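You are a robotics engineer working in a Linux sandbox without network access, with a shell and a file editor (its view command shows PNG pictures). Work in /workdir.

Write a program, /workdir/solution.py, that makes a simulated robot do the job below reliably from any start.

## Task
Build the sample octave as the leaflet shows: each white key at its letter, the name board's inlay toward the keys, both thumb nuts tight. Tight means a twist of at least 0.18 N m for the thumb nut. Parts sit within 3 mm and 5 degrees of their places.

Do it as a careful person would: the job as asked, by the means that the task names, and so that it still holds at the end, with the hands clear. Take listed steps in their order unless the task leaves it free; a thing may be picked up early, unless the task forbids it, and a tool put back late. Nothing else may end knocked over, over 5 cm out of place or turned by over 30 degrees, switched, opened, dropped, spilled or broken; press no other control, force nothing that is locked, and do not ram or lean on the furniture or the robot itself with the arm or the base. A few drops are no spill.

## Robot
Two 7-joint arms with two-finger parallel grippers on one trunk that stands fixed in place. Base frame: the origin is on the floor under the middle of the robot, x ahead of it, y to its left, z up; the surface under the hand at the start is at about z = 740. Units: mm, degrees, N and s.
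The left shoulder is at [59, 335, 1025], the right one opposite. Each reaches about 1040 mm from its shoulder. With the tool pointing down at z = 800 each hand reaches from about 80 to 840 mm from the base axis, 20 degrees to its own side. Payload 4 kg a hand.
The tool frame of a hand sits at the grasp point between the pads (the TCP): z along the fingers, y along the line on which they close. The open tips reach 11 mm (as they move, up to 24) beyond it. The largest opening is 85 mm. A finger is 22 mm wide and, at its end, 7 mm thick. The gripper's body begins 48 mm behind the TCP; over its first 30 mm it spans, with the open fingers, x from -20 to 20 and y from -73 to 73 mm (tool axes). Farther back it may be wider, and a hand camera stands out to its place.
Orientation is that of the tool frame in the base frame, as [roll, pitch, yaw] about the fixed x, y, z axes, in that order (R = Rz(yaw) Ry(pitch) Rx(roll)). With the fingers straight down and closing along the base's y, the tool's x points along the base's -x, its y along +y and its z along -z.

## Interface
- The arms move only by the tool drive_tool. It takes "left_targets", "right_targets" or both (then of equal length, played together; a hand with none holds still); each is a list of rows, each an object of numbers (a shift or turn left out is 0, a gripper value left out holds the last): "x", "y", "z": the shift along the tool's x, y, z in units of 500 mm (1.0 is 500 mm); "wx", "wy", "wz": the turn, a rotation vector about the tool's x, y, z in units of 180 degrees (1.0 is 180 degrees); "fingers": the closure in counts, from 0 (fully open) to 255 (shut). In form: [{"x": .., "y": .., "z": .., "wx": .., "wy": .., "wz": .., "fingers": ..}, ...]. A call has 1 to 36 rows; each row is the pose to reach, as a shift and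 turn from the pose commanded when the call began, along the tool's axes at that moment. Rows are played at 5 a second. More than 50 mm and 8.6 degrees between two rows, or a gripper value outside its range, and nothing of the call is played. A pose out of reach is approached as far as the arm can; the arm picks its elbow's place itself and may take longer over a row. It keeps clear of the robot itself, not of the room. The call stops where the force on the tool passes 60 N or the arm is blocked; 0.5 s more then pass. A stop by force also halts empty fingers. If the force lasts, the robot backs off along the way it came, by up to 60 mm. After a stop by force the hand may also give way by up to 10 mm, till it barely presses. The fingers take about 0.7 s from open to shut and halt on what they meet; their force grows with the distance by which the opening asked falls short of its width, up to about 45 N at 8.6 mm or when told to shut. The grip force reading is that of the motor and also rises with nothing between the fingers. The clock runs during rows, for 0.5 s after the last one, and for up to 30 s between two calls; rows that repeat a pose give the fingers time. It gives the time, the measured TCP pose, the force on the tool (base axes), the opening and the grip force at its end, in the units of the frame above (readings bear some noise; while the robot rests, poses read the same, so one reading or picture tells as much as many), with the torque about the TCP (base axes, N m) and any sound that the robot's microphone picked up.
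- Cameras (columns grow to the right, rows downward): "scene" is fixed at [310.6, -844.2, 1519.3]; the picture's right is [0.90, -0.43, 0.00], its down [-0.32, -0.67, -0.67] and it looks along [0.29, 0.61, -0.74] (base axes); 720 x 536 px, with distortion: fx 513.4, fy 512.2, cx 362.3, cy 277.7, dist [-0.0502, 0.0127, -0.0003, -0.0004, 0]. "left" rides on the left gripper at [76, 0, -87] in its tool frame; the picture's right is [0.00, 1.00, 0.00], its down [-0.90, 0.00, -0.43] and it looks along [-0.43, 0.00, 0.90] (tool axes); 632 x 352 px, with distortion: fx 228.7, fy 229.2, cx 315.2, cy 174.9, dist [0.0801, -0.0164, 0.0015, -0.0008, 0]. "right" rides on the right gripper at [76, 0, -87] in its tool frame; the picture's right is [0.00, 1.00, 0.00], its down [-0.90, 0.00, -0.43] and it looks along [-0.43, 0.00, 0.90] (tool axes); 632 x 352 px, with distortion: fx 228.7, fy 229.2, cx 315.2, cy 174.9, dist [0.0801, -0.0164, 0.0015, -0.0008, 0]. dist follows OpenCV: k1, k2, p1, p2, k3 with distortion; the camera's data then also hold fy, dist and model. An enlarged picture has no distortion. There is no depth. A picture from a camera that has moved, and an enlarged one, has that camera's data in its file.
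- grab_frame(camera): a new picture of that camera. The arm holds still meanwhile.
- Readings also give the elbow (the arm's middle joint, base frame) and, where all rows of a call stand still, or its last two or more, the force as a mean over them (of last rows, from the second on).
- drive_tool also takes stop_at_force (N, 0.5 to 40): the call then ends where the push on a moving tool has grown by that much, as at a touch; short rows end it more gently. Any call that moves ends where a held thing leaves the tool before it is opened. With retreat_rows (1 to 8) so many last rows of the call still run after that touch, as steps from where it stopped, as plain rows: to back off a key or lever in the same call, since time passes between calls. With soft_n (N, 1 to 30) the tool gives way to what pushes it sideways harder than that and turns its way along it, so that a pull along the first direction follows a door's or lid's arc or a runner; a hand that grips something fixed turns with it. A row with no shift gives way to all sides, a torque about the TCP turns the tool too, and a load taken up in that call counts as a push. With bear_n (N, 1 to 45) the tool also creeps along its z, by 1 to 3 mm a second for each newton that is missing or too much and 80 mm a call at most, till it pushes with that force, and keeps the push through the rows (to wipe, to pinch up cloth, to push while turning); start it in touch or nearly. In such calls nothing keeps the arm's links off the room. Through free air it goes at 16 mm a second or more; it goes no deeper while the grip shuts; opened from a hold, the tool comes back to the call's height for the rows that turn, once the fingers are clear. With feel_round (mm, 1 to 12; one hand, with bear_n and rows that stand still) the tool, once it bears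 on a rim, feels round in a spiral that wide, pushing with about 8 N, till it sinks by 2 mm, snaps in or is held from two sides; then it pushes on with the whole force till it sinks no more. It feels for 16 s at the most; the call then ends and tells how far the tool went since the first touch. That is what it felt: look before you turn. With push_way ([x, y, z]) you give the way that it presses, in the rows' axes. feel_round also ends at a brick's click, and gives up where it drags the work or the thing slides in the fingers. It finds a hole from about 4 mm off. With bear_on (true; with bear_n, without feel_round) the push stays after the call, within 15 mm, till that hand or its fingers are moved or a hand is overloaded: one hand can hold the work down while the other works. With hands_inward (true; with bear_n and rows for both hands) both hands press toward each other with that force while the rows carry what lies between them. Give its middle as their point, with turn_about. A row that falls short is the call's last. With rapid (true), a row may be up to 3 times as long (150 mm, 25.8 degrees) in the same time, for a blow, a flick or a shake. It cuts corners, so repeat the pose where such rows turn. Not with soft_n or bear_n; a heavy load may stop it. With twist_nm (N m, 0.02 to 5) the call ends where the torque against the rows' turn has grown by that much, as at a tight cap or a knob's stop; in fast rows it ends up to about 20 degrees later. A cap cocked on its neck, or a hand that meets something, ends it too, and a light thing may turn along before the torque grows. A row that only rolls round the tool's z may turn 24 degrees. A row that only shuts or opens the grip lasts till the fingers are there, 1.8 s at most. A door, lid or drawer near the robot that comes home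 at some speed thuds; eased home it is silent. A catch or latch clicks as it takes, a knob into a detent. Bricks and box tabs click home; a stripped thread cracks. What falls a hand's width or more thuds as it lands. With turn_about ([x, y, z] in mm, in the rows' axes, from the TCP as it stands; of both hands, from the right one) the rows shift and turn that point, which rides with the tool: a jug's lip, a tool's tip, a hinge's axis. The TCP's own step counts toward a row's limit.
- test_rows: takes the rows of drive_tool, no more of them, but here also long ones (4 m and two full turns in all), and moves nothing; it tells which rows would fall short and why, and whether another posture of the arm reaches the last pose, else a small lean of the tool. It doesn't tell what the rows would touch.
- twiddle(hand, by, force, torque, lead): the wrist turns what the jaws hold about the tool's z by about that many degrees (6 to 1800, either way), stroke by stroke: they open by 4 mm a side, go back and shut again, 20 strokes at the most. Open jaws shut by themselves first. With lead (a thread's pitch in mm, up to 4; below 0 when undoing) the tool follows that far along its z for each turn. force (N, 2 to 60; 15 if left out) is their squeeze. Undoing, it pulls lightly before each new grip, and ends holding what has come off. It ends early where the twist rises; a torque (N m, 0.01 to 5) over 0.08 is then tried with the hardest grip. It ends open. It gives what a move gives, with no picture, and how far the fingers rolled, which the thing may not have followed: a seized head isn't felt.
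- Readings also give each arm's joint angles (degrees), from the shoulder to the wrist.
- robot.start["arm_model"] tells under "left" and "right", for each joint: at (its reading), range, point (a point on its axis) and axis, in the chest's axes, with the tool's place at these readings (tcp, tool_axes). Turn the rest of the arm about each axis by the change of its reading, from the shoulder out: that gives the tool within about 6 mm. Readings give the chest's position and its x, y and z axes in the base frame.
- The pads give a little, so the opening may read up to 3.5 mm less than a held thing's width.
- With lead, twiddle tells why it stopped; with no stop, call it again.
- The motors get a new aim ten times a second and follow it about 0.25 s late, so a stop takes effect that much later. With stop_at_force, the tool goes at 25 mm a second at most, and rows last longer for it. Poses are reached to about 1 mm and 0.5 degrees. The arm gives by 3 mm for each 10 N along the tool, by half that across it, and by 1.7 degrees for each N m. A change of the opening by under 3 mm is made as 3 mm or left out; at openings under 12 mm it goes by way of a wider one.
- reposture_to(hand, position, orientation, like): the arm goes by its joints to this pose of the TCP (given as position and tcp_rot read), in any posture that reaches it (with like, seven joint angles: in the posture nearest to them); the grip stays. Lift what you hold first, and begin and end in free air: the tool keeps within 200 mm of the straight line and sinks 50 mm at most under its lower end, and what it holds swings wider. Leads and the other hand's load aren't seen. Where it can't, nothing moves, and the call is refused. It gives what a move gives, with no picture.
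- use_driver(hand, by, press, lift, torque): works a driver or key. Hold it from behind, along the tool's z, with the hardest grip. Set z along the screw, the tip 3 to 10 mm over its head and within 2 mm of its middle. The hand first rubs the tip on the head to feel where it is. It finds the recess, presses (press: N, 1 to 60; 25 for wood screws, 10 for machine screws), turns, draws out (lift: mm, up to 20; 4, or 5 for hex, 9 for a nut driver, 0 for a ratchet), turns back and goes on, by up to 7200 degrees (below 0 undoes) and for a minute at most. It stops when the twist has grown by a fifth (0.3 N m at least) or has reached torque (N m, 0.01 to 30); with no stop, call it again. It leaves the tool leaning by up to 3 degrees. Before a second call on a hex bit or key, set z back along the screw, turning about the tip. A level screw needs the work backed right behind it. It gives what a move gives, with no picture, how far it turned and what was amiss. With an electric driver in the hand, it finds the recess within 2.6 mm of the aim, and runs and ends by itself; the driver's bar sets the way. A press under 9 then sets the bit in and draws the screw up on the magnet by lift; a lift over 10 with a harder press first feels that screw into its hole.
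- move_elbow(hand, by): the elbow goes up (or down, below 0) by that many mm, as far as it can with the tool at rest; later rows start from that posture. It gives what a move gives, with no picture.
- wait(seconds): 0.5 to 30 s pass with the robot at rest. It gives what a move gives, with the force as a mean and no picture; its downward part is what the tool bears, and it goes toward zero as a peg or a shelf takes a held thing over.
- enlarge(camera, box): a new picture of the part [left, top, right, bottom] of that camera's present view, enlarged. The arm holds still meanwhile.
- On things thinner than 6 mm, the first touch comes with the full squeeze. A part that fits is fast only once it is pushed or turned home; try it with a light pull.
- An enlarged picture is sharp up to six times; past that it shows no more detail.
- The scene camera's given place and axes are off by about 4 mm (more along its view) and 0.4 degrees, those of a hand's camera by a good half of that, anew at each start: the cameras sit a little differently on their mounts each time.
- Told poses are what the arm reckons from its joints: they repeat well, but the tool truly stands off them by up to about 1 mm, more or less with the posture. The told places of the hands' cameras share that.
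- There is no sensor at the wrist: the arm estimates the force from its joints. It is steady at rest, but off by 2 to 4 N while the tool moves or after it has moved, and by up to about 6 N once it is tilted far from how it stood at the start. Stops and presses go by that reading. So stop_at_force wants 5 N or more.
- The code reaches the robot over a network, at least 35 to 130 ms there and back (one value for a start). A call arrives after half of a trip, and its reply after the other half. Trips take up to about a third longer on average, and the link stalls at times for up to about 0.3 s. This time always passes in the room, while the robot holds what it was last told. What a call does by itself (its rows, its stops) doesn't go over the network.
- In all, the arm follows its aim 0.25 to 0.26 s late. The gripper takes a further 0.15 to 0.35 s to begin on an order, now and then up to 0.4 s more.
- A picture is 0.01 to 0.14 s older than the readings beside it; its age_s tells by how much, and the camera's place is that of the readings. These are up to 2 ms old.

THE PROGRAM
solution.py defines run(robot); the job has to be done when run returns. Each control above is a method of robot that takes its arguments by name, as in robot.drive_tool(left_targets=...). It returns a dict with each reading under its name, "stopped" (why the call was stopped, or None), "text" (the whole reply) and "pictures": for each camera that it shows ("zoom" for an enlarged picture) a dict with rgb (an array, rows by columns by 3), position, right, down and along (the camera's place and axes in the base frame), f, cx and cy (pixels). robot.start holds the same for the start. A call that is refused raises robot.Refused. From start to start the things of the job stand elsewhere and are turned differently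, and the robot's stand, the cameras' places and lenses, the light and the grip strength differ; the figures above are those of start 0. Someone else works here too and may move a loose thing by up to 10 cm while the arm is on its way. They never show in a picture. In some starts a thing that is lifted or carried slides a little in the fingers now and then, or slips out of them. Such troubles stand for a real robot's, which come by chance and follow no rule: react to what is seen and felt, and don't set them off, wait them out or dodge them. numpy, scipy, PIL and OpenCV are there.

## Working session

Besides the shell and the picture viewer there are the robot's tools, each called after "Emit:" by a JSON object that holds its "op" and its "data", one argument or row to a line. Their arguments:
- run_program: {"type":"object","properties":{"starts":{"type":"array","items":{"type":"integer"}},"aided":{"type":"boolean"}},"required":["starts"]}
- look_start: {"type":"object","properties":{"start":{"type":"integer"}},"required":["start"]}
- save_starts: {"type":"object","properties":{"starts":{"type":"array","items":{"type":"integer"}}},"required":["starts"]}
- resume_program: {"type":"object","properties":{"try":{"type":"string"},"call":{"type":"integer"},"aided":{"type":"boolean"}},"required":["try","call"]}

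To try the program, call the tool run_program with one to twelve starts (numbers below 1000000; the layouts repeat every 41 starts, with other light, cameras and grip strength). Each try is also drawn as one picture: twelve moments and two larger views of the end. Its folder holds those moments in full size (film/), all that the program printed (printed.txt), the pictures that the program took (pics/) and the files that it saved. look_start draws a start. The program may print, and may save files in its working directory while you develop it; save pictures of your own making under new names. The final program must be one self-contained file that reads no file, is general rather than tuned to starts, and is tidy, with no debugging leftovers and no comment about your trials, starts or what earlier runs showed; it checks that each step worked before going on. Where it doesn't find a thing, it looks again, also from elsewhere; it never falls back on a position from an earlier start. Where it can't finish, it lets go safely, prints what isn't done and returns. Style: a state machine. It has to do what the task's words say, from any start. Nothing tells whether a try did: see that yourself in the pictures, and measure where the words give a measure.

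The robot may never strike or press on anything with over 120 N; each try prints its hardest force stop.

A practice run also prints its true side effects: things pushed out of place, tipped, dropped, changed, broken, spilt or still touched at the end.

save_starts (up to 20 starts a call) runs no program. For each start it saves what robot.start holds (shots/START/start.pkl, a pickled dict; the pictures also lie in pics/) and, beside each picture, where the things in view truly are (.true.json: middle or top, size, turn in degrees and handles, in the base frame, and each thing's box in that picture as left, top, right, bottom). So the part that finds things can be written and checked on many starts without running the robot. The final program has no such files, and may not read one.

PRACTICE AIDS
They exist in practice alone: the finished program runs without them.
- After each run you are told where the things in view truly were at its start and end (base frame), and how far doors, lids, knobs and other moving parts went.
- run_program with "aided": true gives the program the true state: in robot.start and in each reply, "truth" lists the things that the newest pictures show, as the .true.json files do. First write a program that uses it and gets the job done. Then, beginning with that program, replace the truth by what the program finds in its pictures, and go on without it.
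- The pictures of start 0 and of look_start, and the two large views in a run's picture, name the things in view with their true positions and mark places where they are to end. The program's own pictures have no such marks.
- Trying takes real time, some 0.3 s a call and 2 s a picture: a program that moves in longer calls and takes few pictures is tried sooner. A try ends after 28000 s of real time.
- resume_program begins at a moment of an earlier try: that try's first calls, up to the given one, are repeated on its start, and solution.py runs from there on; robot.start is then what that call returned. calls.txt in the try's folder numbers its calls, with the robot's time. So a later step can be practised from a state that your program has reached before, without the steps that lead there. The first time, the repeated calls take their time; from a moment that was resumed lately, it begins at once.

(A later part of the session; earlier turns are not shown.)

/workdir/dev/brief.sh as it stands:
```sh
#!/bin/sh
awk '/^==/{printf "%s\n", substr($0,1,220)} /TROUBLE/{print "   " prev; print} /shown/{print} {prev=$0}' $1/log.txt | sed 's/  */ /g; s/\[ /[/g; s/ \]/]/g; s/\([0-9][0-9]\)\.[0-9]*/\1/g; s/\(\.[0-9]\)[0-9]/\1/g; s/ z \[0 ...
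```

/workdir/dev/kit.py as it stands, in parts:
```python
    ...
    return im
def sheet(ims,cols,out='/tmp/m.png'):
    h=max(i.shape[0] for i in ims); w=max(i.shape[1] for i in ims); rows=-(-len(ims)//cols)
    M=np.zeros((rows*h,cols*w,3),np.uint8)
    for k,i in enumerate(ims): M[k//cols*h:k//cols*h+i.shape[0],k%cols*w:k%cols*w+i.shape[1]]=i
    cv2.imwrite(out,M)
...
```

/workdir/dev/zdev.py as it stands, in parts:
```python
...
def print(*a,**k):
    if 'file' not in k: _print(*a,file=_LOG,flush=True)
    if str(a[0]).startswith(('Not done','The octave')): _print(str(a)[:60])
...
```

Emit:
{"op": "run_program", "data": {
  "starts": [20,21,22,23,24,25,26,27,28,29]
}}

```text
start 20: the program ran to its end; ended at 1796 s after 908 calls; force stops 0; side effects: none; picture: runs/033_start20/film.png
truly, at the start (base frame, mm): sample key frame middle [657.0, -65.0, 783.0], turned -90.0 degrees; natural key middle [640.0, 193.0, 755.0], turned -90.0 degrees; sharp key middle [666.0, 152.0, 759.0], turned -90.0 degrees; natural key middle [640.0, -237.0, 755.0], turned -90.0 degrees; sharp key middle [666.0, -282.0, 759.0], turned -90.0 degrees; natural key middle [640.0, -457.0, 755.0], turned -90.0 degrees; natural key middle [640.0, -377.0, 755.0], turned -90.0 degrees; sharp key middle [724.0, 233.0, 759.0], turned 87.0 degrees; natural key middle [640.0, 106.0, 755.0], turned -90.0 degrees; sharp key middle [666.0, -417.0, 759.0], turned -90.0 degrees; natural key middle [640.0, 289.0, 755.0], turned -90.0 degrees; sharp key middle [666.0, 332.0, 759.0], turned -90.0 degrees; natural key middle [640.0, -322.0, 755.0], turned -90.0 degrees; bass key block middle [562.0, 393.0, 784.0], turned -90.0 degrees; treble key block middle [562.0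, -523.0, 784.0], turned -90.0 degrees; key slip middle [484.0, 442.0, 757.0], turned 1.0 degrees
truly, at the end (base frame, mm): sample key frame middle [521.0, -66.0, 783.0], turned -90.0 degrees; natural key middle [518.0, 5.0, 791.0], turned -90.0 degrees; sharp key middle [544.0, -33.0, 795.0], turned -90.0 degrees; natural key middle [518.0, -19.0, 791.0], turned -90.0 degrees; sharp key middle [544.0, -128.0, 795.0], turned -90.0 degrees; natural key middle [519.0, -43.0, 791.0], turned -90.0 degrees; natural key middle [518.0, -66.0, 791.0], turned -90.0 degrees; sharp key middle [544.0, -75.0, 795.0], turned -90.0 degrees; natural key middle [518.0, -90.0, 791.0], turned -90.0 degrees; sharp key middle [544.0, -102.0, 795.0], turned -90.0 degrees; natural key middle [519.0, -113.0, 791.0], turned -90.0 degrees; sharp key middle [545.0, -5.0, 795.0], turned -90.0 degrees; natural key middle [518.0, -137.0, 791.0], turned -90.0 degrees; bass key block middle [440.0, 37.0, 800.0], turned -90.0 degrees; treble key block middle [440.0, -169.0, 800.0], turned -90.0 degrees; key slip middle [344.0, -67.0, 773.0], turned -90.0 degrees
('The octave is built.',)

start 21: the program ran to its end; ended at 1109 s after 448 calls; force stops 0; side effects: none; picture: runs/033_start21/film.png
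truly, at the start (base frame, mm): sample key frame middle [657.0, -65.0, 783.0], turned -90.0 degrees; natural key middle [640.0, 193.0, 755.0], turned -90.0 degrees; sharp key middle [666.0, 152.0, 759.0], turned -90.0 degrees; natural key middle [640.0, -237.0, 755.0], turned -90.0 degrees; sharp key middle [666.0, -282.0, 759.0], turned -90.0 degrees; natural key middle [630.0, -463.0, 755.0], turned 86.0 degrees; natural key middle [640.0, -377.0, 755.0], turned -90.0 degrees; sharp key middle [666.0, 242.0, 759.0], turned -90.0 degrees; natural key middle [640.0, 106.0, 755.0], turned -90.0 degrees; sharp key middle [666.0, -417.0, 759.0], turned -90.0 degrees; natural key middle [640.0, 289.0, 755.0], turned -90.0 degrees; sharp key middle [666.0, 332.0, 759.0], turned -90.0 degrees; natural key middle [640.0, -322.0, 755.0], turned -90.0 degrees; bass key block middle [562.0, 393.0, 784.0], turned -90.0 degrees; treble key block middle [562.0, -523.0, 784.0], turned -90.0 degrees; key slip middle [663.0, 456.0, 757.0], turned 6.0 degrees
truly, at the end (base frame, mm): sample key frame middle [519.0, -67.0, 783.0], turned -90.0 degrees; natural key middle [518.0, 4.0, 791.0], turned -90.0 degrees; sharp key middle [543.0, -102.0, 795.0], turned -90.0 degrees; natural key middle [518.0, -20.0, 791.0], turned -90.0 degrees; sharp key middle [543.0, -5.0, 795.0], turned -90.0 degrees; natural key middle [518.0, -43.0, 791.0], turned -90.0 degrees; natural key middle [517.0, -66.0, 791.0], turned -90.0 degrees; sharp key middle [544.0, -75.0, 795.0], turned -90.0 degrees; natural key middle [517.0, -90.0, 791.0], turned -90.0 degrees; sharp key middle [543.0, -34.0, 795.0], turned -90.0 degrees; natural key middle [517.0, -113.0, 791.0], turned -90.0 degrees;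 sharp key middle [543.0, -129.0, 795.0], turned -90.0 degrees; natural key middle [517.0, -137.0, 791.0], turned -90.0 degrees; bass key block middle [440.0, 36.0, 800.0], turned -90.0 degrees; treble key block middle [439.0, -170.0, 800.0], turned -90.0 degrees; key slip middle [342.0, -66.0, 773.0], turned -90.0 degrees
('The octave is built.',)

start 22: the program ran to its end; ended at 1390 s after 631 calls; force stops 0; side effects: none; picture: runs/033_start22/film.png
truly, at the start (base frame, mm): sample key frame middle [619.0, -157.0, 783.0], turned -90.0 degrees; natural key middle [686.0, 96.0, 755.0], turned -92.0 degrees; sharp key middle [636.0, 49.0, 759.0], turned -90.0 degrees; natural key middle [606.0, -324.0, 755.0], turned -88.0 degrees; sharp key middle [661.0, -378.0, 759.0], turned -89.0 degrees; natural key middle [630.0, -563.0, 755.0], turned 90.0 degrees; natural key middle [618.0, -476.0, 755.0], turned -92.0 degrees; sharp key middle [666.0, 142.0, 759.0], turned -90.0 degrees; natural key middle [565.0, 6.0, 755.0], turned -92.0 degrees; sharp key middle [649.0, -520.0, 759.0], turned -92.0 degrees; natural key middle [608.0, 179.0, 755.0], turned -91.0 degrees; sharp key middle [680.0, 234.0, 759.0], turned -92.0 degrees; natural key middle [640.0, -422.0, 755.0], turned -90.0 degrees; bass key block middle [564.0, 287.0, 784.0], turned -92.0 degrees; treble key block middle [546.0, -622.0, 784.0], turned -91.0 degrees; key slip middle [573.0, 363.0, 757.0], turned 2.0 degrees
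truly, at the end (base frame, mm): sample key frame middle [429.0, -157.0, 783.0], turned -90.0 degrees; natural key middle [427.0, -87.0, 791.0], turned -90.0 degrees; sharp key middle [452.0, -96.0, 795.0], turned -90.0 degrees; natural key middle [427.0, -110.0, 791.0], turned -90.0 degrees; sharp key middle [453.0, -166.0, 795.0], turned -90.0 degrees; natural key middle [427.0, -134.0, 791.0], turned -90.0 degrees; natural key middle [427.0, -158.0, 791.0], turned -90.0 degrees; sharp key middle [453.0, -193.0, 795.0], turned -90.0 degrees; natural key middle [428.0, -181.0, 791.0], turned -90.0 degrees; sharp key middle [453.0, -125.0, 795.0], turned -90.0 degrees; natural key middle [427.0, -205.0, 791.0], turned -90.0 degrees; sharp key middle [453.0, -219.0, 795.0], turned -90.0 degrees; natural key middle [428.0, -228.0, 791.0], turned -90.0 degrees; bass key block middle [349.0, -55.0, 800.0], turned -90.0 degrees; treble key block middle [350.0, -261.0, 800.0], turned -90.0 degrees; key slip middle [252.0, -158.0, 773.0], turned -90.0 degrees
('The octave is built.',)

start 23: the program ran to its end; ended at 1333 s after 592 calls; force stops 0; side effects: none; picture: runs/033_start23/film.png
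truly, at the start (base frame, mm): sample key frame middle [657.0, -115.0, 783.0], turned -90.0 degrees; natural key middle [640.0, 143.0, 755.0], turned -90.0 degrees; sharp key middle [698.0, 97.0, 759.0], turned 90.0 degrees; natural key middle [575.0, -286.0, 755.0], turned -93.0 degrees; sharp key middle [666.0, -332.0, 759.0], turned -90.0 degrees; natural key middle [640.0, -507.0, 755.0], turned -90.0 degrees; natural key middle [631.0, -425.0, 755.0], turned -93.0 degrees; sharp key middle [679.0, 188.0, 759.0], turned -85.0 degrees; natural key middle [613.0, 52.0, 755.0], turned -93.0 degrees; sharp key middle [666.0, -467.0, 759.0], turned -90.0 degrees; natural key middle [573.0, 238.0, 755.0], turned -89.0 degrees; sharp key middle [654.0, 296.0, 759.0], turned -92.0 degrees; natural key middle [640.0, -372.0, 755.0], turned -90.0 degrees; bass key block middle [515.0, 350.0, 784.0], turned -89.0 degrees; treble key block middle [510.0, -564.0, 784.0], turned -90.0 degrees; key slip middle [631.0, 392.0, 757.0], turned 1.0 degrees
truly, at the end (base frame, mm): sample key frame middle [490.0, -115.0, 783.0], turned -90.0 degrees; natural key middle [488.0, -45.0, 791.0], turned -90.0 degrees; sharp key middle [514.0, -55.0, 795.0], turned -90.0 degrees; natural key middle [489.0, -68.0, 791.0], turned -90.0 degrees; sharp key middle [514.0, -83.0, 795.0], turned -91.0 degrees; natural key middle [489.0, -92.0, 791.0], turned -90.0 degrees; natural key middle [488.0, -116.0, 791.0], turned -90.0 degrees; sharp key middle [514.0, -124.0, 795.0], turned -90.0 degrees; natural key middle [488.0, -139.0, 791.0], turned -90.0 degrees; sharp key middle [513.0, -151.0, 795.0], turned -90.0 degrees; natural key middle [488.0, -163.0, 791.0], turned -90.0 degrees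; sharp key middle [513.0, -178.0, 795.0], turned -90.0 degrees; natural key middle [488.0, -186.0, 791.0], turned -90.0 degrees; bass key block middle [411.0, -12.0, 800.0], turned -90.0 degrees; treble key block middle [409.0, -218.0, 800.0], turned -90.0 degrees; key slip middle [313.0, -115.0, 773.0], turned -90.0 degrees
('The octave is built.',)

start 24: the program ran to its end; ended at 1523 s after 714 calls; force stops 0; side effects: none; picture: runs/033_start24/film.png
truly, at the start (base frame, mm): sample key frame middle [673.0, -20.0, 783.0], turned -89.0 degrees; natural key middle [697.0, 242.0, 755.0], turned -91.0 degrees; sharp key middle [686.0, 205.0, 759.0], turned -89.0 degrees; natural key middle [690.0, -187.0, 755.0], turned -90.0 degrees; sharp key middle [696.0, -231.0, 759.0], turned -92.0 degrees; natural key middle [673.0, -402.0, 755.0], turned -90.0 degrees; natural key middle [703.0, -324.0, 755.0], turned -92.0 degrees; sharp key middle [733.0, 288.0, 759.0], turned 95.0 degrees; natural key middle [670.0, 164.0, 755.0], turned -90.0 degrees; sharp key middle [716.0, -367.0, 759.0], turned -90.0 degrees; natural key middle [741.0, 341.0, 755.0], turned -90.0 degrees; sharp key middle [738.0, 382.0, 759.0], turned -93.0 degrees; natural key middle [674.0, -270.0, 755.0], turned -89.0 degrees; bass key block middle [456.0, 439.0, 784.0], turned 105.0 degrees; treble key block middle [596.0, -461.0, 784.0], turned -84.0 degrees; key slip middle [893.0, 524.0, 757.0], turned -16.0 degrees
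truly, at the end (base frame, mm): sample key frame middle [489.0, -22.0, 783.0], turned -89.0 degrees; natural key middle [486.0, 48.0, 791.0], turned -89.0 degrees; sharp key middle [513.0, -57.0, 795.0], turned -89.0 degrees; natural key middle [487.0, 25.0, 791.0], turned -89.0 degrees; sharp key middle [511.0, 40.0, 795.0], turned -89.0 degrees; natural key middle [487.0, 1.0, 791.0], turned -89.0 degrees; natural key middle [487.0, -22.0, 791.0], turned -89.0 degrees; sharp key middle [513.0, -30.0, 795.0], turned -89.0 degrees; natural key middle [488.0, -46.0, 791.0], turned -89.0 degrees; sharp key middle [513.0, 11.0, 795.0], turned -89.0 degrees; natural key middle [488.0, -69.0, 791.0], turned -89.0 degrees; sharp key middle [514.0, -84.0, 795.0], turned -89.0 degrees; natural key middle [489.0, -93.0, 791.0], turned -89.0 degrees; bass key block middle [407.0, 79.0, 800.0], turned -89.0 degrees; treble key block middle [411.0, -127.0, 800.0], turned -89.0 degrees; key slip middle [312.0, -26.0, 773.0], turned -89.0 degrees
('The octave is built.',)

start 25: the program ran to its end; ended at 1317 s after 579 calls; force stops 0; side effects: none; picture: runs/033_start25/film.png
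truly, at the start (base frame, mm): sample key frame middle [633.0, -65.0, 783.0], turned -90.0 degrees; natural key middle [633.0, 202.0, 755.0], turned -89.0 degrees; sharp key middle [666.0, 152.0, 759.0], turned -90.0 degrees; natural key middle [627.0, -237.0, 755.0], turned -88.0 degrees; sharp key middle [674.0, -282.0, 759.0], turned -92.0 degrees; natural key middle [686.0, -454.0, 755.0], turned -88.0 degrees; natural key middle [715.0, -361.0, 755.0], turned -90.0 degrees; sharp key middle [658.0, 244.0, 759.0], turned -90.0 degrees; natural key middle [632.0, 116.0, 755.0], turned -91.0 degrees; sharp key middle [675.0, -408.0, 759.0], turned -90.0 degrees; natural key middle [648.0, 286.0, 755.0], turned -90.0 degrees; sharp key middle [721.0, 341.0, 759.0], turned -90.0 degrees; natural key middle [640.0, -322.0, 755.0], turned -90.0 degrees; bass key block middle [505.0, 389.0, 784.0], turned -95.0 degrees; treble key block middle [517.0, -512.0, 784.0], turned -87.0 degrees; key slip middle [590.0, 451.0, 757.0], turned 0.0 degrees
truly, at the end (base frame, mm): sample key frame middle [517.0, -66.0, 783.0], turned -90.0 degrees; natural key middle [515.0, 5.0, 791.0], turned -90.0 degrees; sharp key middle [541.0, -5.0, 795.0], turned -90.0 degrees; natural key middle [515.0, -19.0, 791.0], turned -90.0 degrees; sharp key middle [541.0, -33.0, 795.0], turned -90.0 degrees; natural key middle [515.0, -43.0, 791.0], turned -90.0 degrees; natural key middle [515.0, -66.0, 791.0], turned -90.0 degrees; sharp key middle [541.0, -102.0, 795.0], turned -90.0 degrees; natural key middle [515.0, -90.0, 791.0], turned -90.0 degrees; sharp key middle [541.0, -75.0, 795.0], turned -90.0 degrees; natural key middle [515.0, -113.0, 791.0], turned -90.0 degrees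; sharp key middle [541.0, -128.0, 795.0], turned -89.0 degrees; natural key middle [516.0, -137.0, 791.0], turned -90.0 degrees; bass key block middle [436.0, 36.0, 800.0], turned -89.0 degrees; treble key block middle [437.0, -170.0, 800.0], turned -90.0 degrees; key slip middle [340.0, -67.0, 773.0], turned -90.0 degrees
('The octave is built.',)

start 26: the program ran to its end; ended at 1560 s after 712 calls; force stops 0; side effects: none; picture: runs/033_start26/film.png
truly, at the start (base frame, mm): sample key frame middle [652.0, -121.0, 783.0], turned -88.0 degrees; natural key middle [622.0, 139.0, 755.0], turned -89.0 degrees; sharp key middle [575.0, 103.0, 759.0], turned -90.0 degrees; natural key middle [648.0, -285.0, 755.0], turned -92.0 degrees; sharp key middle [666.0, -332.0, 759.0], turned -90.0 degrees; natural key middle [625.0, -508.0, 755.0], turned -89.0 degrees; natural key middle [652.0, -425.0, 755.0], turned -91.0 degrees; sharp key middle [667.0, 204.0, 759.0], turned -89.0 degrees; natural key middle [593.0, 53.0, 755.0], turned -87.0 degrees; sharp key middle [686.0, -464.0, 759.0], turned -90.0 degrees; natural key middle [634.0, 242.0, 755.0], turned -91.0 degrees; sharp key middle [664.0, 284.0, 759.0], turned -89.0 degrees; natural key middle [599.0, -369.0, 755.0], turned -89.0 degrees; bass key block middle [535.0, 336.0, 784.0], turned -86.0 degrees; treble key block middle [513.0, -568.0, 784.0], turned -87.0 degrees; key slip middle [514.0, 393.0, 757.0], turned 4.0 degrees
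truly, at the end (base frame, mm): sample key frame middle [487.0, -120.0, 783.0], turned -88.0 degrees; natural key middle [483.0, -49.0, 791.0], turned -88.0 degrees; sharp key middle [513.0, -181.0, 795.0], turned -88.0 degrees; natural key middle [484.0, -73.0, 791.0], turned -88.0 degrees; sharp key middle [509.0, -58.0, 795.0], turned -88.0 degrees; natural key middle [485.0, -96.0, 791.0], turned -88.0 degrees; natural key middle [485.0, -120.0, 791.0], turned -88.0 degrees; sharp key middle [511.0, -128.0, 795.0], turned -88.0 degrees; natural key middle [486.0, -143.0, 791.0], turned -88.0 degrees; sharp key middle [509.0, -86.0, 795.0], turned -88.0 degrees; natural key middle [487.0, -167.0, 791.0], turned -88.0 degrees; sharp key middle [512.0, -154.0, 795.0], turned -88.0 degrees; natural key middle [487.0, -190.0, 791.0], turned -88.0 degrees; bass key block middle [403.0, -19.0, 800.0], turned -88.0 degrees; treble key block middle [410.0, -225.0, 800.0], turned -88.0 degrees; key slip middle [310.0, -126.0, 773.0], turned -88.0 degrees
('The octave is built.',)

start 27: the program ran to its end; ended at 418 s after 261 calls; force stops 0; side effects: none; picture: runs/033_start27/film.png
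truly, at the start (base frame, mm): sample key frame middle [627.0, -104.0, 783.0], turned -89.0 degrees; natural key middle [641.0, 152.0, 755.0], turned -90.0 degrees; sharp key middle [659.0, 108.0, 759.0], turned -87.0 degrees; natural key middle [637.0, -285.0, 755.0], turned -93.0 degrees; sharp key middle [658.0, -331.0, 759.0], turned -89.0 degrees; natural key middle [624.0, -504.0, 755.0], turned -89.0 degrees; natural key middle [675.0, -422.0, 755.0], turned -94.0 degrees; sharp key middle [666.0, 192.0, 759.0], turned -90.0 degrees; natural key middle [620.0, 54.0, 755.0], turned -89.0 degrees; sharp key middle [666.0, -467.0, 759.0], turned -90.0 degrees; natural key middle [653.0, 228.0, 755.0], turned -89.0 degrees; sharp key middle [648.0, 275.0, 759.0], turned -87.0 degrees; natural key middle [640.0, -372.0, 755.0], turned -90.0 degrees; bass key block middle [521.0, 334.0, 784.0], turned -82.0 degrees; treble key block middle [559.0, -563.0, 784.0], turned -86.0 degrees; key slip middle [599.0, 405.0, 757.0], turned 5.0 degrees
truly, at the end (base frame, mm): sample key frame middle [500.0, -107.0, 783.0], turned -89.0 degrees; natural key middle [497.0, -36.0, 791.0], turned -89.0 degrees; sharp key middle [659.0, 108.0, 759.0], turned -87.0 degrees; natural key middle [498.0, -60.0, 791.0], turned -89.0 degrees; sharp key middle [658.0, -331.0, 759.0], turned -89.0 degrees; natural key middle [576.0, -328.0, 792.0], turned -88.0 degrees; natural key middle [675.0, -422.0, 755.0], turned -94.0 degrees; sharp key middle [666.0, 192.0, 759.0], turned -90.0 degrees; natural key middle [620.0, 54.0, 755.0], turned -89.0 degrees; sharp key middle [666.0, -467.0, 759.0], turned -90.0 degrees; natural key middle [653.0, 228.0, 755.0], turned -89.0 degrees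; sharp key middle [648.0, 275.0, 759.0], turned -87.0 degrees; natural key middle [640.0, -372.0, 755.0], turned -90.0 degrees; bass key block middle [521.0, 334.0, 784.0], turned -82.0 degrees; treble key block middle [559.0, -563.0, 784.0], turned -86.0 degrees; key slip middle [599.0, 405.0, 757.0], turned 5.0 degrees
('Not done:', 'key E, sharp 1, sharp 2, key F, key G, key A,

start 28: the program ran to its end; ended at 1143 s after 445 calls; force stops 0; side effects: none; picture: runs/033_start28/film.png
truly, at the start (base frame, mm): sample key frame middle [630.0, -60.0, 783.0], turned -92.0 degrees; natural key middle [667.0, 197.0, 755.0], turned -91.0 degrees; sharp key middle [666.0, 152.0, 759.0], turned -90.0 degrees; natural key middle [630.0, -228.0, 755.0], turned -87.0 degrees; sharp key middle [580.0, -273.0, 759.0], turned -92.0 degrees; natural key middle [640.0, -457.0, 755.0], turned -90.0 degrees; natural key middle [665.0, -371.0, 755.0], turned -88.0 degrees; sharp key middle [666.0, 242.0, 759.0], turned -90.0 degrees; natural key middle [607.0, 118.0, 755.0], turned -89.0 degrees; sharp key middle [678.0, -417.0, 759.0], turned -93.0 degrees; natural key middle [610.0, 286.0, 755.0], turned -88.0 degrees; sharp key middle [666.0, 332.0, 759.0], turned -90.0 degrees; natural key middle [763.0, -323.0, 755.0], turned -89.0 degrees; bass key block middle [550.0, 395.0, 784.0], turned -81.0 degrees; treble key block middle [517.0, -520.0, 784.0], turned -82.0 degrees; key slip middle [588.0, 459.0, 757.0], turned 2.0 degrees
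truly, at the end (base frame, mm): sample key frame middle [514.0, -60.0, 783.0], turned -93.0 degrees; natural key middle [515.0, 10.0, 791.0], turned -93.0 degrees; sharp key middle [535.0, -96.0, 795.0], turned -93.0 degrees; natural key middle [514.0, -13.0, 791.0], turned -92.0 degrees; sharp key middle [540.0, 0.0, 795.0], turned -93.0 degrees; natural key middle [512.0, -37.0, 791.0], turned -93.0 degrees; natural key middle [511.0, -60.0, 791.0], turned -93.0 degrees; sharp key middle [537.0, -70.0, 795.0], turned -93.0 degrees; natural key middle [510.0, -84.0, 791.0], turned -93.0 degrees; sharp key middle [538.0, -29.0, 795.0], turned -93.0 degrees; natural key middle [510.0, -107.0, 791.0], turned -93.0 degrees; sharp key middle [534.0, -124.0, 795.0], turned -93.0 degrees; natural key middle [508.0, -131.0, 791.0], turned -93.0 degrees; bass key block middle [438.0, 46.0, 800.0], turned -93.0 degrees; treble key block middle [429.0, -159.0, 800.0], turned -93.0 degrees; key slip middle [337.0, -52.0, 773.0], turned -93.0 degrees
('The octave is built.',)

start 29: the program ran to its end; ended at 1318 s after 581 calls; force stops 0; side effects: none; picture: runs/033_start29/film.png
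truly, at the start (base frame, mm): sample key frame middle [650.0, -63.0, 783.0], turned -91.0 degrees; natural key middle [569.0, 202.0, 755.0], turned -88.0 degrees; sharp key middle [592.0, 146.0, 759.0], turned -88.0 degrees; natural key middle [621.0, -233.0, 755.0], turned 86.0 degrees; sharp key middle [697.0, -281.0, 759.0], turned -90.0 degrees; natural key middle [640.0, -457.0, 755.0], turned -90.0 degrees; natural key middle [613.0, -379.0, 755.0], turned -92.0 degrees; sharp key middle [666.0, 242.0, 759.0], turned -90.0 degrees; natural key middle [590.0, 100.0, 755.0], turned -87.0 degrees; sharp key middle [666.0, -417.0, 759.0], turned -90.0 degrees; natural key middle [627.0, 292.0, 755.0], turned -93.0 degrees; sharp key middle [666.0, 332.0, 759.0], turned -90.0 degrees; natural key middle [628.0, -322.0, 755.0], turned -92.0 degrees; bass key block middle [489.0, 381.0, 784.0], turned 91.0 degrees; treble key block middle [518.0, -523.0, 784.0], turned -94.0 degrees; key slip middle [712.0, 469.0, 757.0], turned -1.0 degrees
truly, at the end (base frame, mm): sample key frame middle [514.0, -63.0, 783.0], turned -91.0 degrees; natural key middle [513.0, 8.0, 791.0], turned -91.0 degrees; sharp key middle [536.0, -99.0, 795.0], turned -91.0 degrees; natural key middle [513.0, -16.0, 791.0], turned -91.0 degrees; sharp key middle [538.0, -2.0, 795.0], turned -91.0 degrees; natural key middle [512.0, -39.0, 791.0], turned -91.0 degrees; natural key middle [511.0, -63.0, 791.0], turned -91.0 degrees; sharp key middle [537.0, -72.0, 795.0], turned -91.0 degrees; natural key middle [511.0, -86.0, 791.0], turned -91.0 degrees; sharp key middle [537.0, -30.0, 795.0], turned -91.0 degrees; natural key middle [511.0, -110.0, 791.0], turned -91.0 degrees; sharp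 key middle [536.0, -126.0, 795.0], turned -91.0 degrees; natural key middle [510.0, -134.0, 791.0], turned -91.0 degrees; bass key block middle [435.0, 41.0, 800.0], turned -91.0 degrees; treble key block middle [432.0, -164.0, 800.0], turned -91.0 degrees; key slip middle [337.0, -60.0, 773.0], turned -91.0 degrees
('The octave is built.',)
```

```bash
cd /workdir; for s in 20 21 22 23 24 25 26 27 28 29; do echo "--- $s"; grep -E 'TROUBLE|SLIP|^check:|^choose:|Not done|built' runs/033_start$s/log.txt | cut -c1-150; done
```

```text
--- 20
   SLIP sharp 3 at [-0.01 -0.9  20.61]
  TROUBLE stopped in row 4 (left hand): the held thing left the tool; the commanded pose is now the measured one
   SLIP sharp 3 at [-0.13  0.21 20.34]
  TROUBLE stopped in row 4 (right hand): the held thing left the tool; the commanded pose is now the measured one
   SLIP left thumb nut at [-0.11  0.45 20.03]
  TROUBLE stopped in row 4 (right hand): the held thing left the tool; the commanded pose is now the measured one
   SLIP left thumb nut at [ -2.     0.02 104.13]
  TROUBLE stopped in row 5 (right hand): the held thing left the tool; the commanded pose is now the measured one
   SLIP left thumb nut at [ 0.68 -1.17 20.65]
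  TROUBLE stopped in row 4 (right hand): the held thing left the tool; the commanded pose is now the measured one
   SLIP right thumb nut at [ 1.03 -7.32 20.65]
  TROUBLE stopped in row 4 (right hand): the held thing left the tool; the commanded pose is now the measured one
The octave is built.
--- 21
The octave is built.
--- 22
   SLIP key B at [ -0.72  -0.18 104.29]
  TROUBLE stopped in row 5 (right hand): the held thing left the tool; the commanded pose is now the measured one
   SLIP sharp 4 at [-111.03 -174.97  103.54]
  TROUBLE stopped in row 9 (left hand): the held thing left the tool; the commanded pose is now the measured one
   SLIP key slip at [-140.41 -221.79  127.61]
  TROUBLE stopped in row 10 (left hand): the held thing left the tool; the commanded pose is now the measured one
The octave is built.
--- 23
  TROUBLE the hand met something on its way to the sharp 2
  TROUBLE the fingers did not close on the right thumb nut
The octave is built.
--- 24
   SLIP sharp 2 at [ 0.27  0.25 20.94]
  TROUBLE stopped in row 4 (left hand): the held thing left the tool; the commanded pose is now the measured one
   SLIP left thumb nut at [-29.65 110.94 108.63]
  TROUBLE stopped in row 6 (right hand): the held thing left the tool; the commanded pose is now the measured one
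  TROUBLE the fingers did not close on the left thumb nut
The octave is built.
--- 25
  TROUBLE the hand met something on its way to the key D
  TROUBLE the name board doesn't go home
The octave is built.
--- 26
   SLIP key D at [ -0.45  -0.38 105.49]
  TROUBLE stopped in row 5 (right hand): the held thing left the tool; the commanded pose is now the measured one
   SLIP sharp 1 at [-0.6  -0.42 88.74]
  TROUBLE stopped in row 4 (left hand): the held thing left the tool; the commanded pose is now the measured one
   SLIP key B at [-1.18  0.24 97.49]
  TROUBLE stopped in row 4 (right hand): the held thing left the tool; the commanded pose is now the measured one
   SLIP sharp 4 at [ 1.22 -0.15 20.34]
  TROUBLE stopped in row 4 (left hand): the held thing left the tool; the commanded pose is now the measured one
The octave is built.
--- 27
   SLIP key E at [-69.09 234.88 103.49]
  TROUBLE stopped in row 10 (right hand): the held thing left the tool; the commanded pose is now the measured one
Not done: key E, sharp 1, sharp 2, key F, key G, key A, key B, sharp 3, sharp 4, sharp 5, stop rail, left thumb nut, right thumb nut, bass key block, 
--- 28
The octave is built.
--- 29
   SLIP stop rail at [ 0.27 -0.44 20.72]
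  TROUBLE stopped in row 4 (right hand): the held thing left the tool; the commanded pose is now the measured one
   SLIP left thumb nut at [ -0.25  -0.06 104.93]
  TROUBLE stopped in row 5 (right hand): the held thing left the tool; the commanded pose is now the measured one
The octave is built.
```

View /workdir/runs/033_start27/film.png

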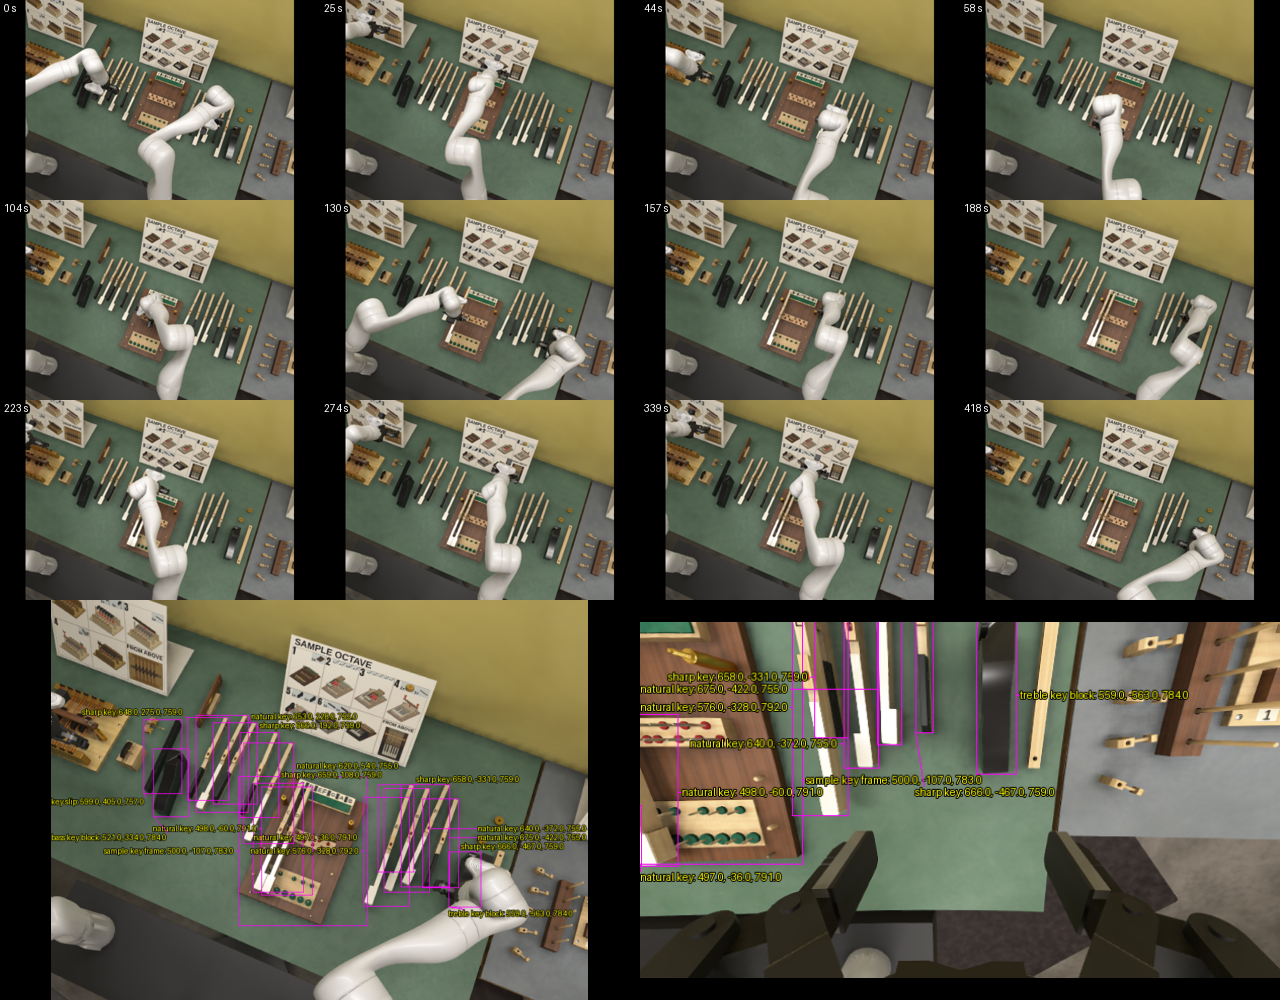

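```bash
cd /workdir; ls runs/033_start20 | grep -v '^v[0-9]\|^st' ; ls runs/033_start20/film; for s in 20 21 22 23 24 25 26 28 29; do echo "--- $s"; grep -E 'twiddle' runs/033_start$s/log.txt | sed 's/.*twiddle//' | cut -c1-170; grep -E 'shown (stop|left|right|name|key slip|bass|treble)' runs/033_start$s/log.txt | sed 's/  */ /g' | tr '\n' ';'; echo; done | cut -c1-700 | head -60
```

```text
calls.txt
film
film.png
log.txt
pics
printed.txt
room.png
solution.py
00_0s.png
01_38s.png
02_118s.png
03_169s.png
04_239s.png
05_331s.png
06_565s.png
07_800s.png
08_990s.png
09_1233s.png
10_1530s.png
11_1796s.png
--- 20
 fingers rolled: 910.0 / strokes: 6
 fingers rolled: 900.0 / strokes: 6
 fingers rolled: 71.0 / strokes: 3 / stopped: the twist at the wrist rose to the torque asked for
 fingers rolled: 770.0 / strokes: 5
 fingers rolled: 900.0 / strokes: 6
 fingers rolled: 193.0 / strokes: 4 / stopped: the twist at the wrist rose to the torque asked for
 shown stop rail [-0.42 -0.05 1.63 0.01 0.48 0.03]; shown left thumb nut [-0.25 -0.2 1.82 0.14 -0.05 0. ]; shown right thumb nut [ 0.4 -0.06 2.56 0.04 -0. 0. ]; shown bass key block [ 0.32 -0.21 0.9 0.08 0.09 0.01]; shown treble key block [ 1.06 -0.02 -0.3 0.04 0.32 0.07]; shown key slip [-0.05 -0. -0.62 0.05 0.22 -0.01]; shown name board [-0.12 0.16 -0.55 -0.37 0.04 0. ];
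--- 21
 fingers rolled: 740.0 / strokes: 5
 fingers rolled: 900.0 / strokes: 6
 fingers rolled: 248.0 / strokes: 4 / stopped: the twist at the wrist rose to the torque asked for
 fingers rolled: 770.0 / strokes: 5
 fingers rolled: 900.0 / strokes: 6
 fingers rolled: 187.0 / strokes: 4 / stopped: the twist at the wrist rose to the torque asked for
 shown stop rail [ 0.75 -0.13 0.49 0.13 -0.28 0.01]; shown left thumb nut [ 0.06 -0.19 1.08 0.13 -0.36 -0. ]; shown right thumb nut [ 0.21 -0.03 2.22 0.03 1.72 0. ]; shown bass key block [ 0.6 -0.26 0.17 0.1 -0.25 -0.01]; shown treble key block [ 1.14 -0.05 -0.85 0.02 0.62 0.04]; shown key slip [-0.21 -0. -0.62 0.11 -0.22 -0. ]; shown name board [-0.18 -0.11 2.05 0.12 -0.05 0. ];
--- 22
 fingers rolled: 770.0 / strokes: 5
 fingers rolled: 720.0 / strokes: 5
 fingers rolled: 373.0 / strokes: 5 / stopped: the twist at the wrist rose to the torque asked for
 fingers rolled: 800.0 / strokes: 5
 fingers rolled: 720.0 / strokes: 5
 fingers rolled: 450.0 / strokes: 5 / stopped: the twist at the wrist rose to the torque asked for
 shown stop rail [ 0.38 0.14 1.73 -0.14 -0.16 -0.01]; shown left thumb nut [-0.08 -0.11 1.48 0.08 0.75 0. ]; shown right thumb nut [-0.22 0.03 3.3 -0.01 3.21 0. ]; shown bass key block [ 0.38 -0.09 0.56 0.05 0.51 0.01]; shown treble key block [ 1.01 -0.03 0.3 0.05 0.17 0.04]; shown key slip [-0.01 0.01 -0.78 -0.1 0.08 -0. ]; shown name board [-0.32 -0.06 -0.71 -0.17 -0.2 0.01];
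--- 23
 fingers rolled: 750.0 / strokes: 5
 fingers rolled: 720.0 / strokes: 5
 fingers rolled: 413.0 / strokes: 5 / stopped: the twist at the wrist rose to the torque asked for
 fingers rolled: 780.0 / strokes: 5
 fingers rolled: 900.0 / strokes: 6
 fingers rolled: 193.0 / strokes: 4 / stopped: the twist at the wrist rose to the torque asked for
 shown stop rail [ 0.53 0.12 2.43 -0.11 -0.24 -0. ]; shown left thumb nut [-0. -0.17 2.46 0.13 -0.81 -0. ]; shown right thumb nut [ 0.56 -0.11 3.19 0.03 -0.96 0. ]; shown bass key block [ 0.28 -0.19 0.78 0. 0.09 -0.01]; shown treble key block [ 0.79 -0.15 -0.06 0.11 -0.25 0.06]; shown key slip [-0. 0.01 -1.18 -0.1 0.1 0. ]; shown name board [-0.11 0.02 -0.28 -0.24 -0.15 -0. ];
--- 24
 fingers rolled: 890.0 / strokes: 6
 fingers rolled: 740.0 / strokes: 5
 fingers rolled: 258.0 / strokes: 4 / stopped: the twist at the wrist rose to the torque asked for
 fingers rolled: 770.0 / strokes: 5
 fingers rolled: 720.0 / strokes: 5
 fingers rolled: 373.0 / strokes: 5 / stopped: the twist at the wrist rose to the torque asked for
 shown stop rail [-0.61 -0.13 1.86 0.11 0.01 0.02]; shown left thumb nut [ 0.46 -0.05 2.06 0.04 -2.05 -0. ]; shown right thumb nut [-0.15 0.09 2.93 -0.05 2.59 -0. ]; shown bass key block [0.48 0. 0.24 0.11 0.23 0. ]; shown treble key block [ 0.9 -0.01 0.58 0.02 0.09 0.03]; shown key slip [ 0.22 0. -0.73 -0.08 0.11 0. ]; shown name board [-0.18 0.05 -0.53 -0.23 -0.01 -0. ];
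--- 25
 fingers rolled: 740.0 / strokes: 5
 fingers rolled: 720.0 / strokes: 5
 fingers rolled: 438.0 / strokes: 5 / stopped: the twist at the wrist rose to the torque asked for
 fingers rolled: 770.0 / strokes: 5
 fingers rolled: 720.0 / strokes: 5
 fingers rolled: 412.0 / strokes: 5 / stopped: the twist at the wrist rose to the torque asked for
 shown stop rail [ 0.02 0.24 2.56 -0.16 -0.17 0.04]; shown left thumb nut [ 0.09 0.01 2.78 -0.01 -1.79 -0. ]; shown right thumb nut [-0.15 0.06 3.79 -0.03 2.12 -0. ]; shown bass key block [ 0.14 -0.26 0.63 -0.01 -0.19 -0.01]; shown treble key block [ 0.88 -0.01 0.4 -0.02 -0.03 0.08]; shown key slip [-0.23 0. -0.88 0.07 0.03 -0. ]; shown name board [ 0.19 0.15 -1.56 -0.34 0.07 0. ];
--- 26
 fingers rolled: 760.0 / strokes: 5
 fingers rolled: 890.0 / strokes: 6
 fingers rolled: 258.0 / strokes: 4 / stopped: the twist at the wrist rose to the torque asked for
 fingers rolled: 790.0 / strokes: 5
 fingers rolled: 900.0 / strokes: 6
 fingers rolled: 193.0 / strokes: 4 / stopped: the twist at the wrist rose to the torque asked for
 shown stop rail [-0.38 0.03 2.82 -0.07 -0. 0.04]; shown left thumb nut [-0.05 -0.21 1.76 0.15 -0.51 -0. ]; shown right thumb nut [-0.02 -0.04 2.67 0.05 0.96 0. ]; shown bass key block [ 0.15 -0.1 0.4 -0. -0.24 0. ]; shown treble key block [ 0.91 -0.01 0.32 0.15 0.21 0.05]; shown key slip [-0.15 -0.01 -1.23 0.09 0.16 -0. ]; shown name board [ 0.55 0.22 -1.61 -0.45 0.48 0. ];
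--- 28
 fingers rolled: 730.0 / strokes: 5
 fingers rolled: 720.0 / strokes: 5
 fingers rolled: 438.0 / strokes: 5 / stopped: the twist at the wrist rose to the torque asked for
```

```bash
cd /workdir; python3 - <<'E'
import cv2,glob,numpy as np
ims=[]
for s in (20,21,22,23,24,25,26,28,29):
    f=sorted(glob.glob(f'runs/033_start{s}/film/11_*.png'))[0]; a=cv2.imread(f)
    g=sorted(glob.glob(f'runs/033_start{s}/v*.png'))[-1]; b=cv2.imread(g)
    if s==20: print(a.shape,b.shape)
    a=cv2.resize(a[230:450,250:500],None,fx=1.6,fy=1.6,interpolation=cv2.INTER_CUBIC)
    cv2.putText(b,str(s),(4,18),0,.7,(0,255,255),2)
    ims.append(b)
M=np.vstack([np.hstack(ims[i:i+3]) for i in (0,3,6)])
cv2.imwrite('/tmp/m.png',M)
E
```

```text
(400, 640, 3) (351, 632, 3)
```

View /tmp/m.png

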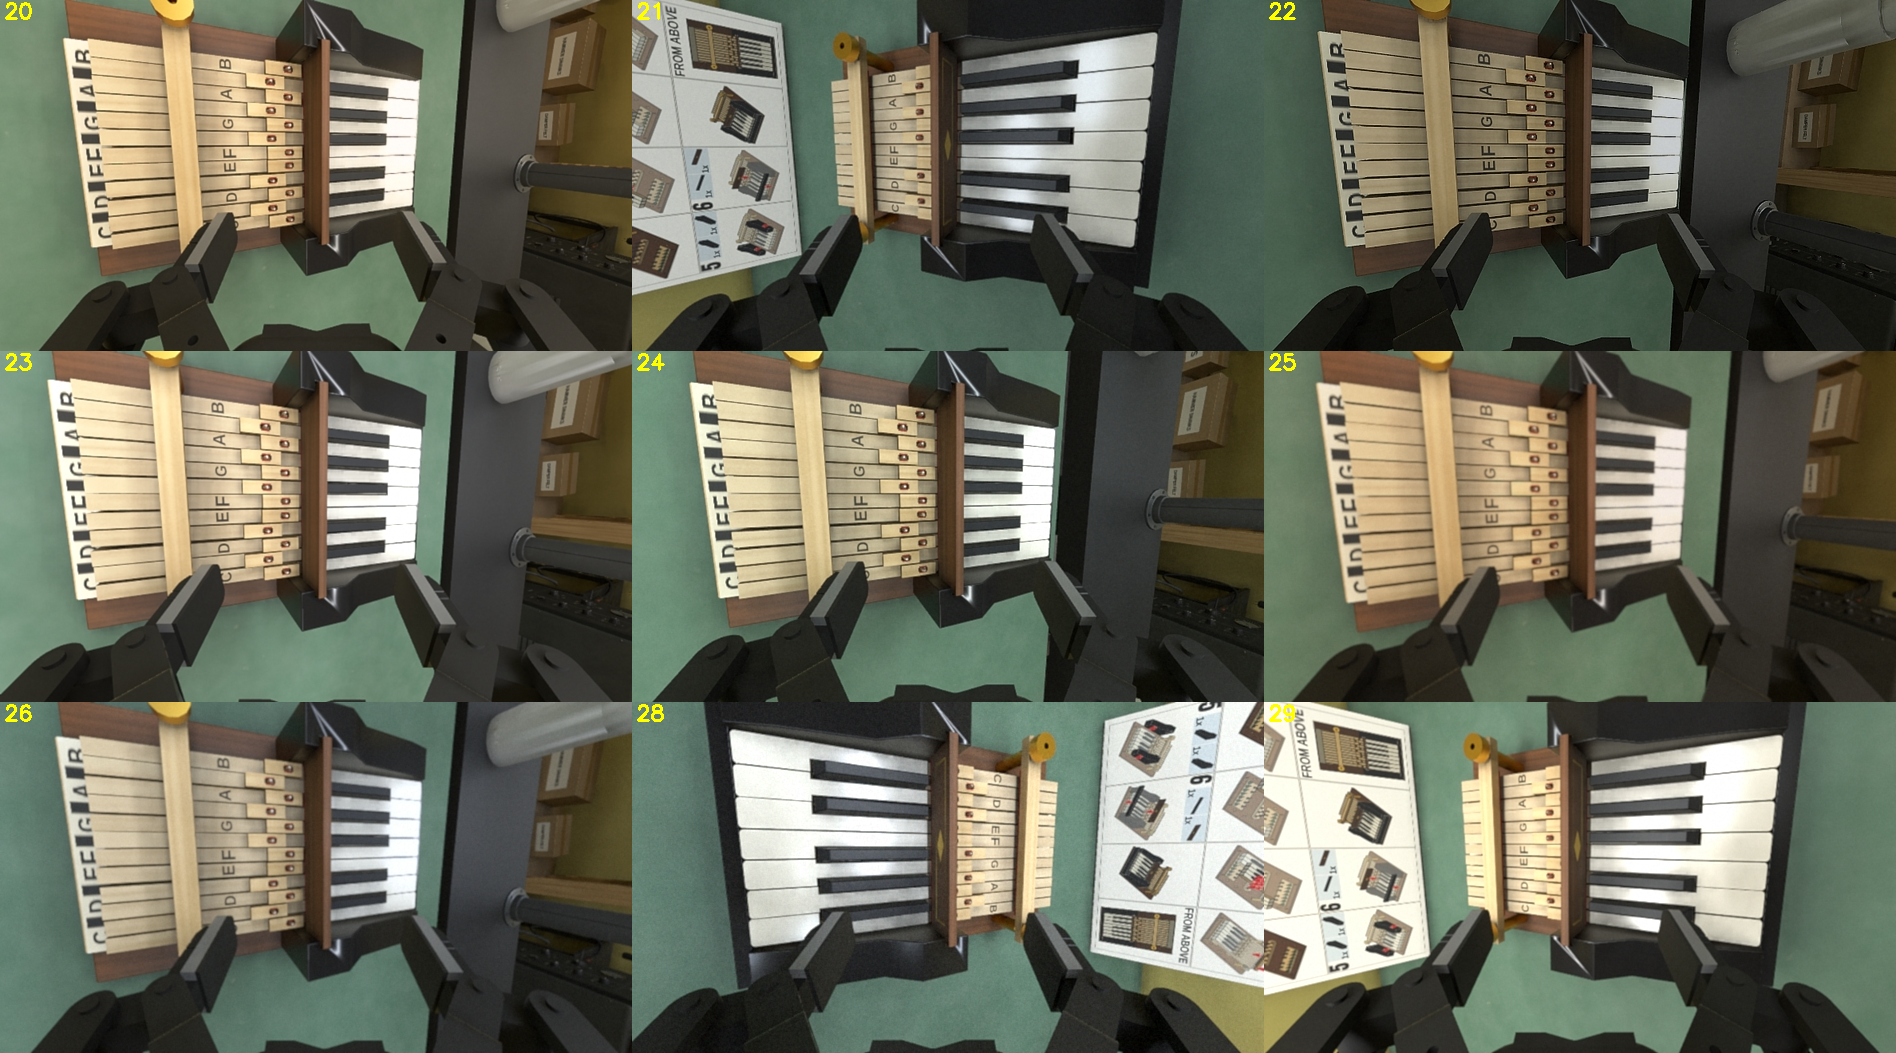

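```bash
cd /workdir
for s in 23 24 25; do echo "--- $s"; grep -B9 -E 'TROUBLE (the hand met|the fingers|the name)' runs/033_start$s/log.txt | sed 's/  */ /g' | cut -c1-220; done
```

```text
--- 23
 off 156 left 6 [-0.2 0.3 -4.4] [-0.1 -0.6 -0. ] F [-1.4, 0.6, 0.3] J [-13.0, 47.8, -3.5, 72.3, 2.8, 60.0, 9.8]
choose call 156 t=266 pic 65
== sharp 2 left at [660. 440. -0.3] grip [-62. 0. 50.06] z [ 0. 0. -1.] flip False cost 0.0 to [519.94 -82.64 -0.3 ] seat 3 cpu 0.4
approach call 156 t=266 pic 65
 fit v066 6 q 0.53 [ 1.39 -0.82 -0. -0. -0. -0.77]
 fit v066 6 q 0.52 [-0.59 -0.85 -0. -0. -0. -0.77]
grip call 158 t=268 pic 66
 call 159 drive_tool stopped in row 12 (left hand): the force on the tool changed by as much as was asked; the 
 feel from [-1.51 -1.18 62.24] [ 0.2 -0.1 -1.97] to [ 0.59 -0.98 15.64] [ 0. 0.2 -0.47] F [1.1 1.3 1.9] w 25.5
 TROUBLE the hand met something on its way to the sharp 2
--
 fit v166 3 q 0.80 [ 0.04 0. -1.66 0. 0.24 0. ]
 shown left thumb nut [-0. -0.17 2.46 0.13 -0.81 -0. ]
choose call 435 t=898 pic 166
== right thumb nut right at [ 670.34 -578.22 -6.25] grip [ 0. 0. 26.57] z [ 0. 0. -1.] flip False cost 0.0 to [ 593.38 -217.74 -0.2 ] seat 0 cpu 0.4
approach call 435 t=898 pic 166
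 fit v167 3 q 0.99 [ 0.25 0.02 -0. 0. -0. 0. ]
 fit v167 3 q 0.99 [-1.75 0.05 -0. 0. -0. 0.04]
grip call 437 t=904 pic 167
 feel from [-0.9 0.23 61.13] [ 0.1 -0.1 -1.94] to [ 0.8 0.03 -0.17] [ 0.1 -0.1 0.06] F [-0.9 -1.1 -1.7] w 41.1
 TROUBLE the fingers did not close on the right thumb nut
--- 24
 mounts [array([ 73.37, -2.18, -85.81, -20.03, -19.85, 88.46]), array([ 75.13, 1.93, -84.17, -20.19, -20.1 , 88.2 ])] rss 435 cpu 49.9
 frame:[320 -25 1] left thumb nut:[ 761 -324 174]/180 right thumb nut:[ 849 -505 -2] bass key block:[ 456 438 -165] treble key block:[ 596 -461 6] key slip:[891 523 -16] name board:[ 780 432 -180]
choose call 457 t=732 pic 192
== left thumb nut right at [ 760.61 -324.27 174.02] grip [ 7.36 -5.16 25.25] z [-0.45 0.45 -0.77] flip False cost 14.3 to [ 760.61 -324.27 174.02] table 0 cpu 0.3 turn 180 right [-23.65 1.56 22.85] [ 0.77 -0. -0.64] to [
approach call 457 t=732 pic 192
 fit v193 3 q 0.83 [-0.63 0.03 -0. -0. -0. -0.17]
 fit v193 3 q 0.83 [-0.63 0.03 -0. -0. -0. -0.17]
grip call 460 t=769 pic 193
 feel from [-1.48 -0.56 61.05] [-1.31 -0. -1.8 ] to [ 0.42 -0.06 0.15] [ 0. -0. -0.12] F [ 1. -0.9 -0.4] w 41.2
 TROUBLE the fingers did not close on the left thumb nut
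--- 25
choose call 82 t=132 pic 42
== key D right at [ 640.23 -236.72 1.8 ] grip [-42. 0. 28.71] z [ 0. 0. -1.] flip False cost 0.0 to [527.59 -19.99 0.21] seat 0 cpu 0.5
approach call 82 t=132 pic 42
 off 83 left 15 [-2.6 0.4 -1.7] [-0.25 0. -0.3 ] F [-1.5, -0.8, -0.8] J [-31.4, 14.5, -3.5, 94.0, -4.5, 63.0, 29.5]
 fit v043 6 q 0.99 [-0.83 0.38 0. 0. 0. -0.05]
 fit v043 6 q 0.99 [-0.83 0.38 0. 0. 0. -0.05]
grip call 85 t=140 pic 43
 call 86 drive_tool stopped in row 10 (right hand): the force on the tool changed by as much as was asked; the
 feel from [ 0.99 -0.75 61.59] [-0.2 0.1 -0.14] to [-0.01 0.45 19.69] [ 0.3 -0.1 -0.14] F [-0.4 1.1 2.4] w 26.4
 TROUBLE the hand met something on its way to the key D
--
lower call 494 t=1187 pic 186
 call 495 drive_tool stopped in row 10 (left hand): the force on the tool changed by as much as was asked; the 
 feel from [-0.09 -0.39 47.35] [-0.11 -0.05 0.31] to [ 0.21 -0.19 9.95] [0.29 0.05 0.21] F [-1.5 1. 1.1] w 8.0
aim call 496 t=1192 pic 186
 like v187 224 q 0.49 slid [-0. 0. -0.]
 fit v187 159 q 0.77 [-0.01 0.16 1.03 -0.06 0.01 -0.04]
lower call 498 t=1194 pic 187
 call 499 drive_tool stopped in row 10 (left hand): the force on the tool changed by as much as was asked; the 
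 feel from [-0.01 -0.15 47.38] [-0.39 -0.26 -0.23] to [-0.01 -0.05 10.08] [ 0.01 0.04 -0.03] F [-0.7 0.4 0.4] w 8.0
 TROUBLE the name board doesn't go home
```

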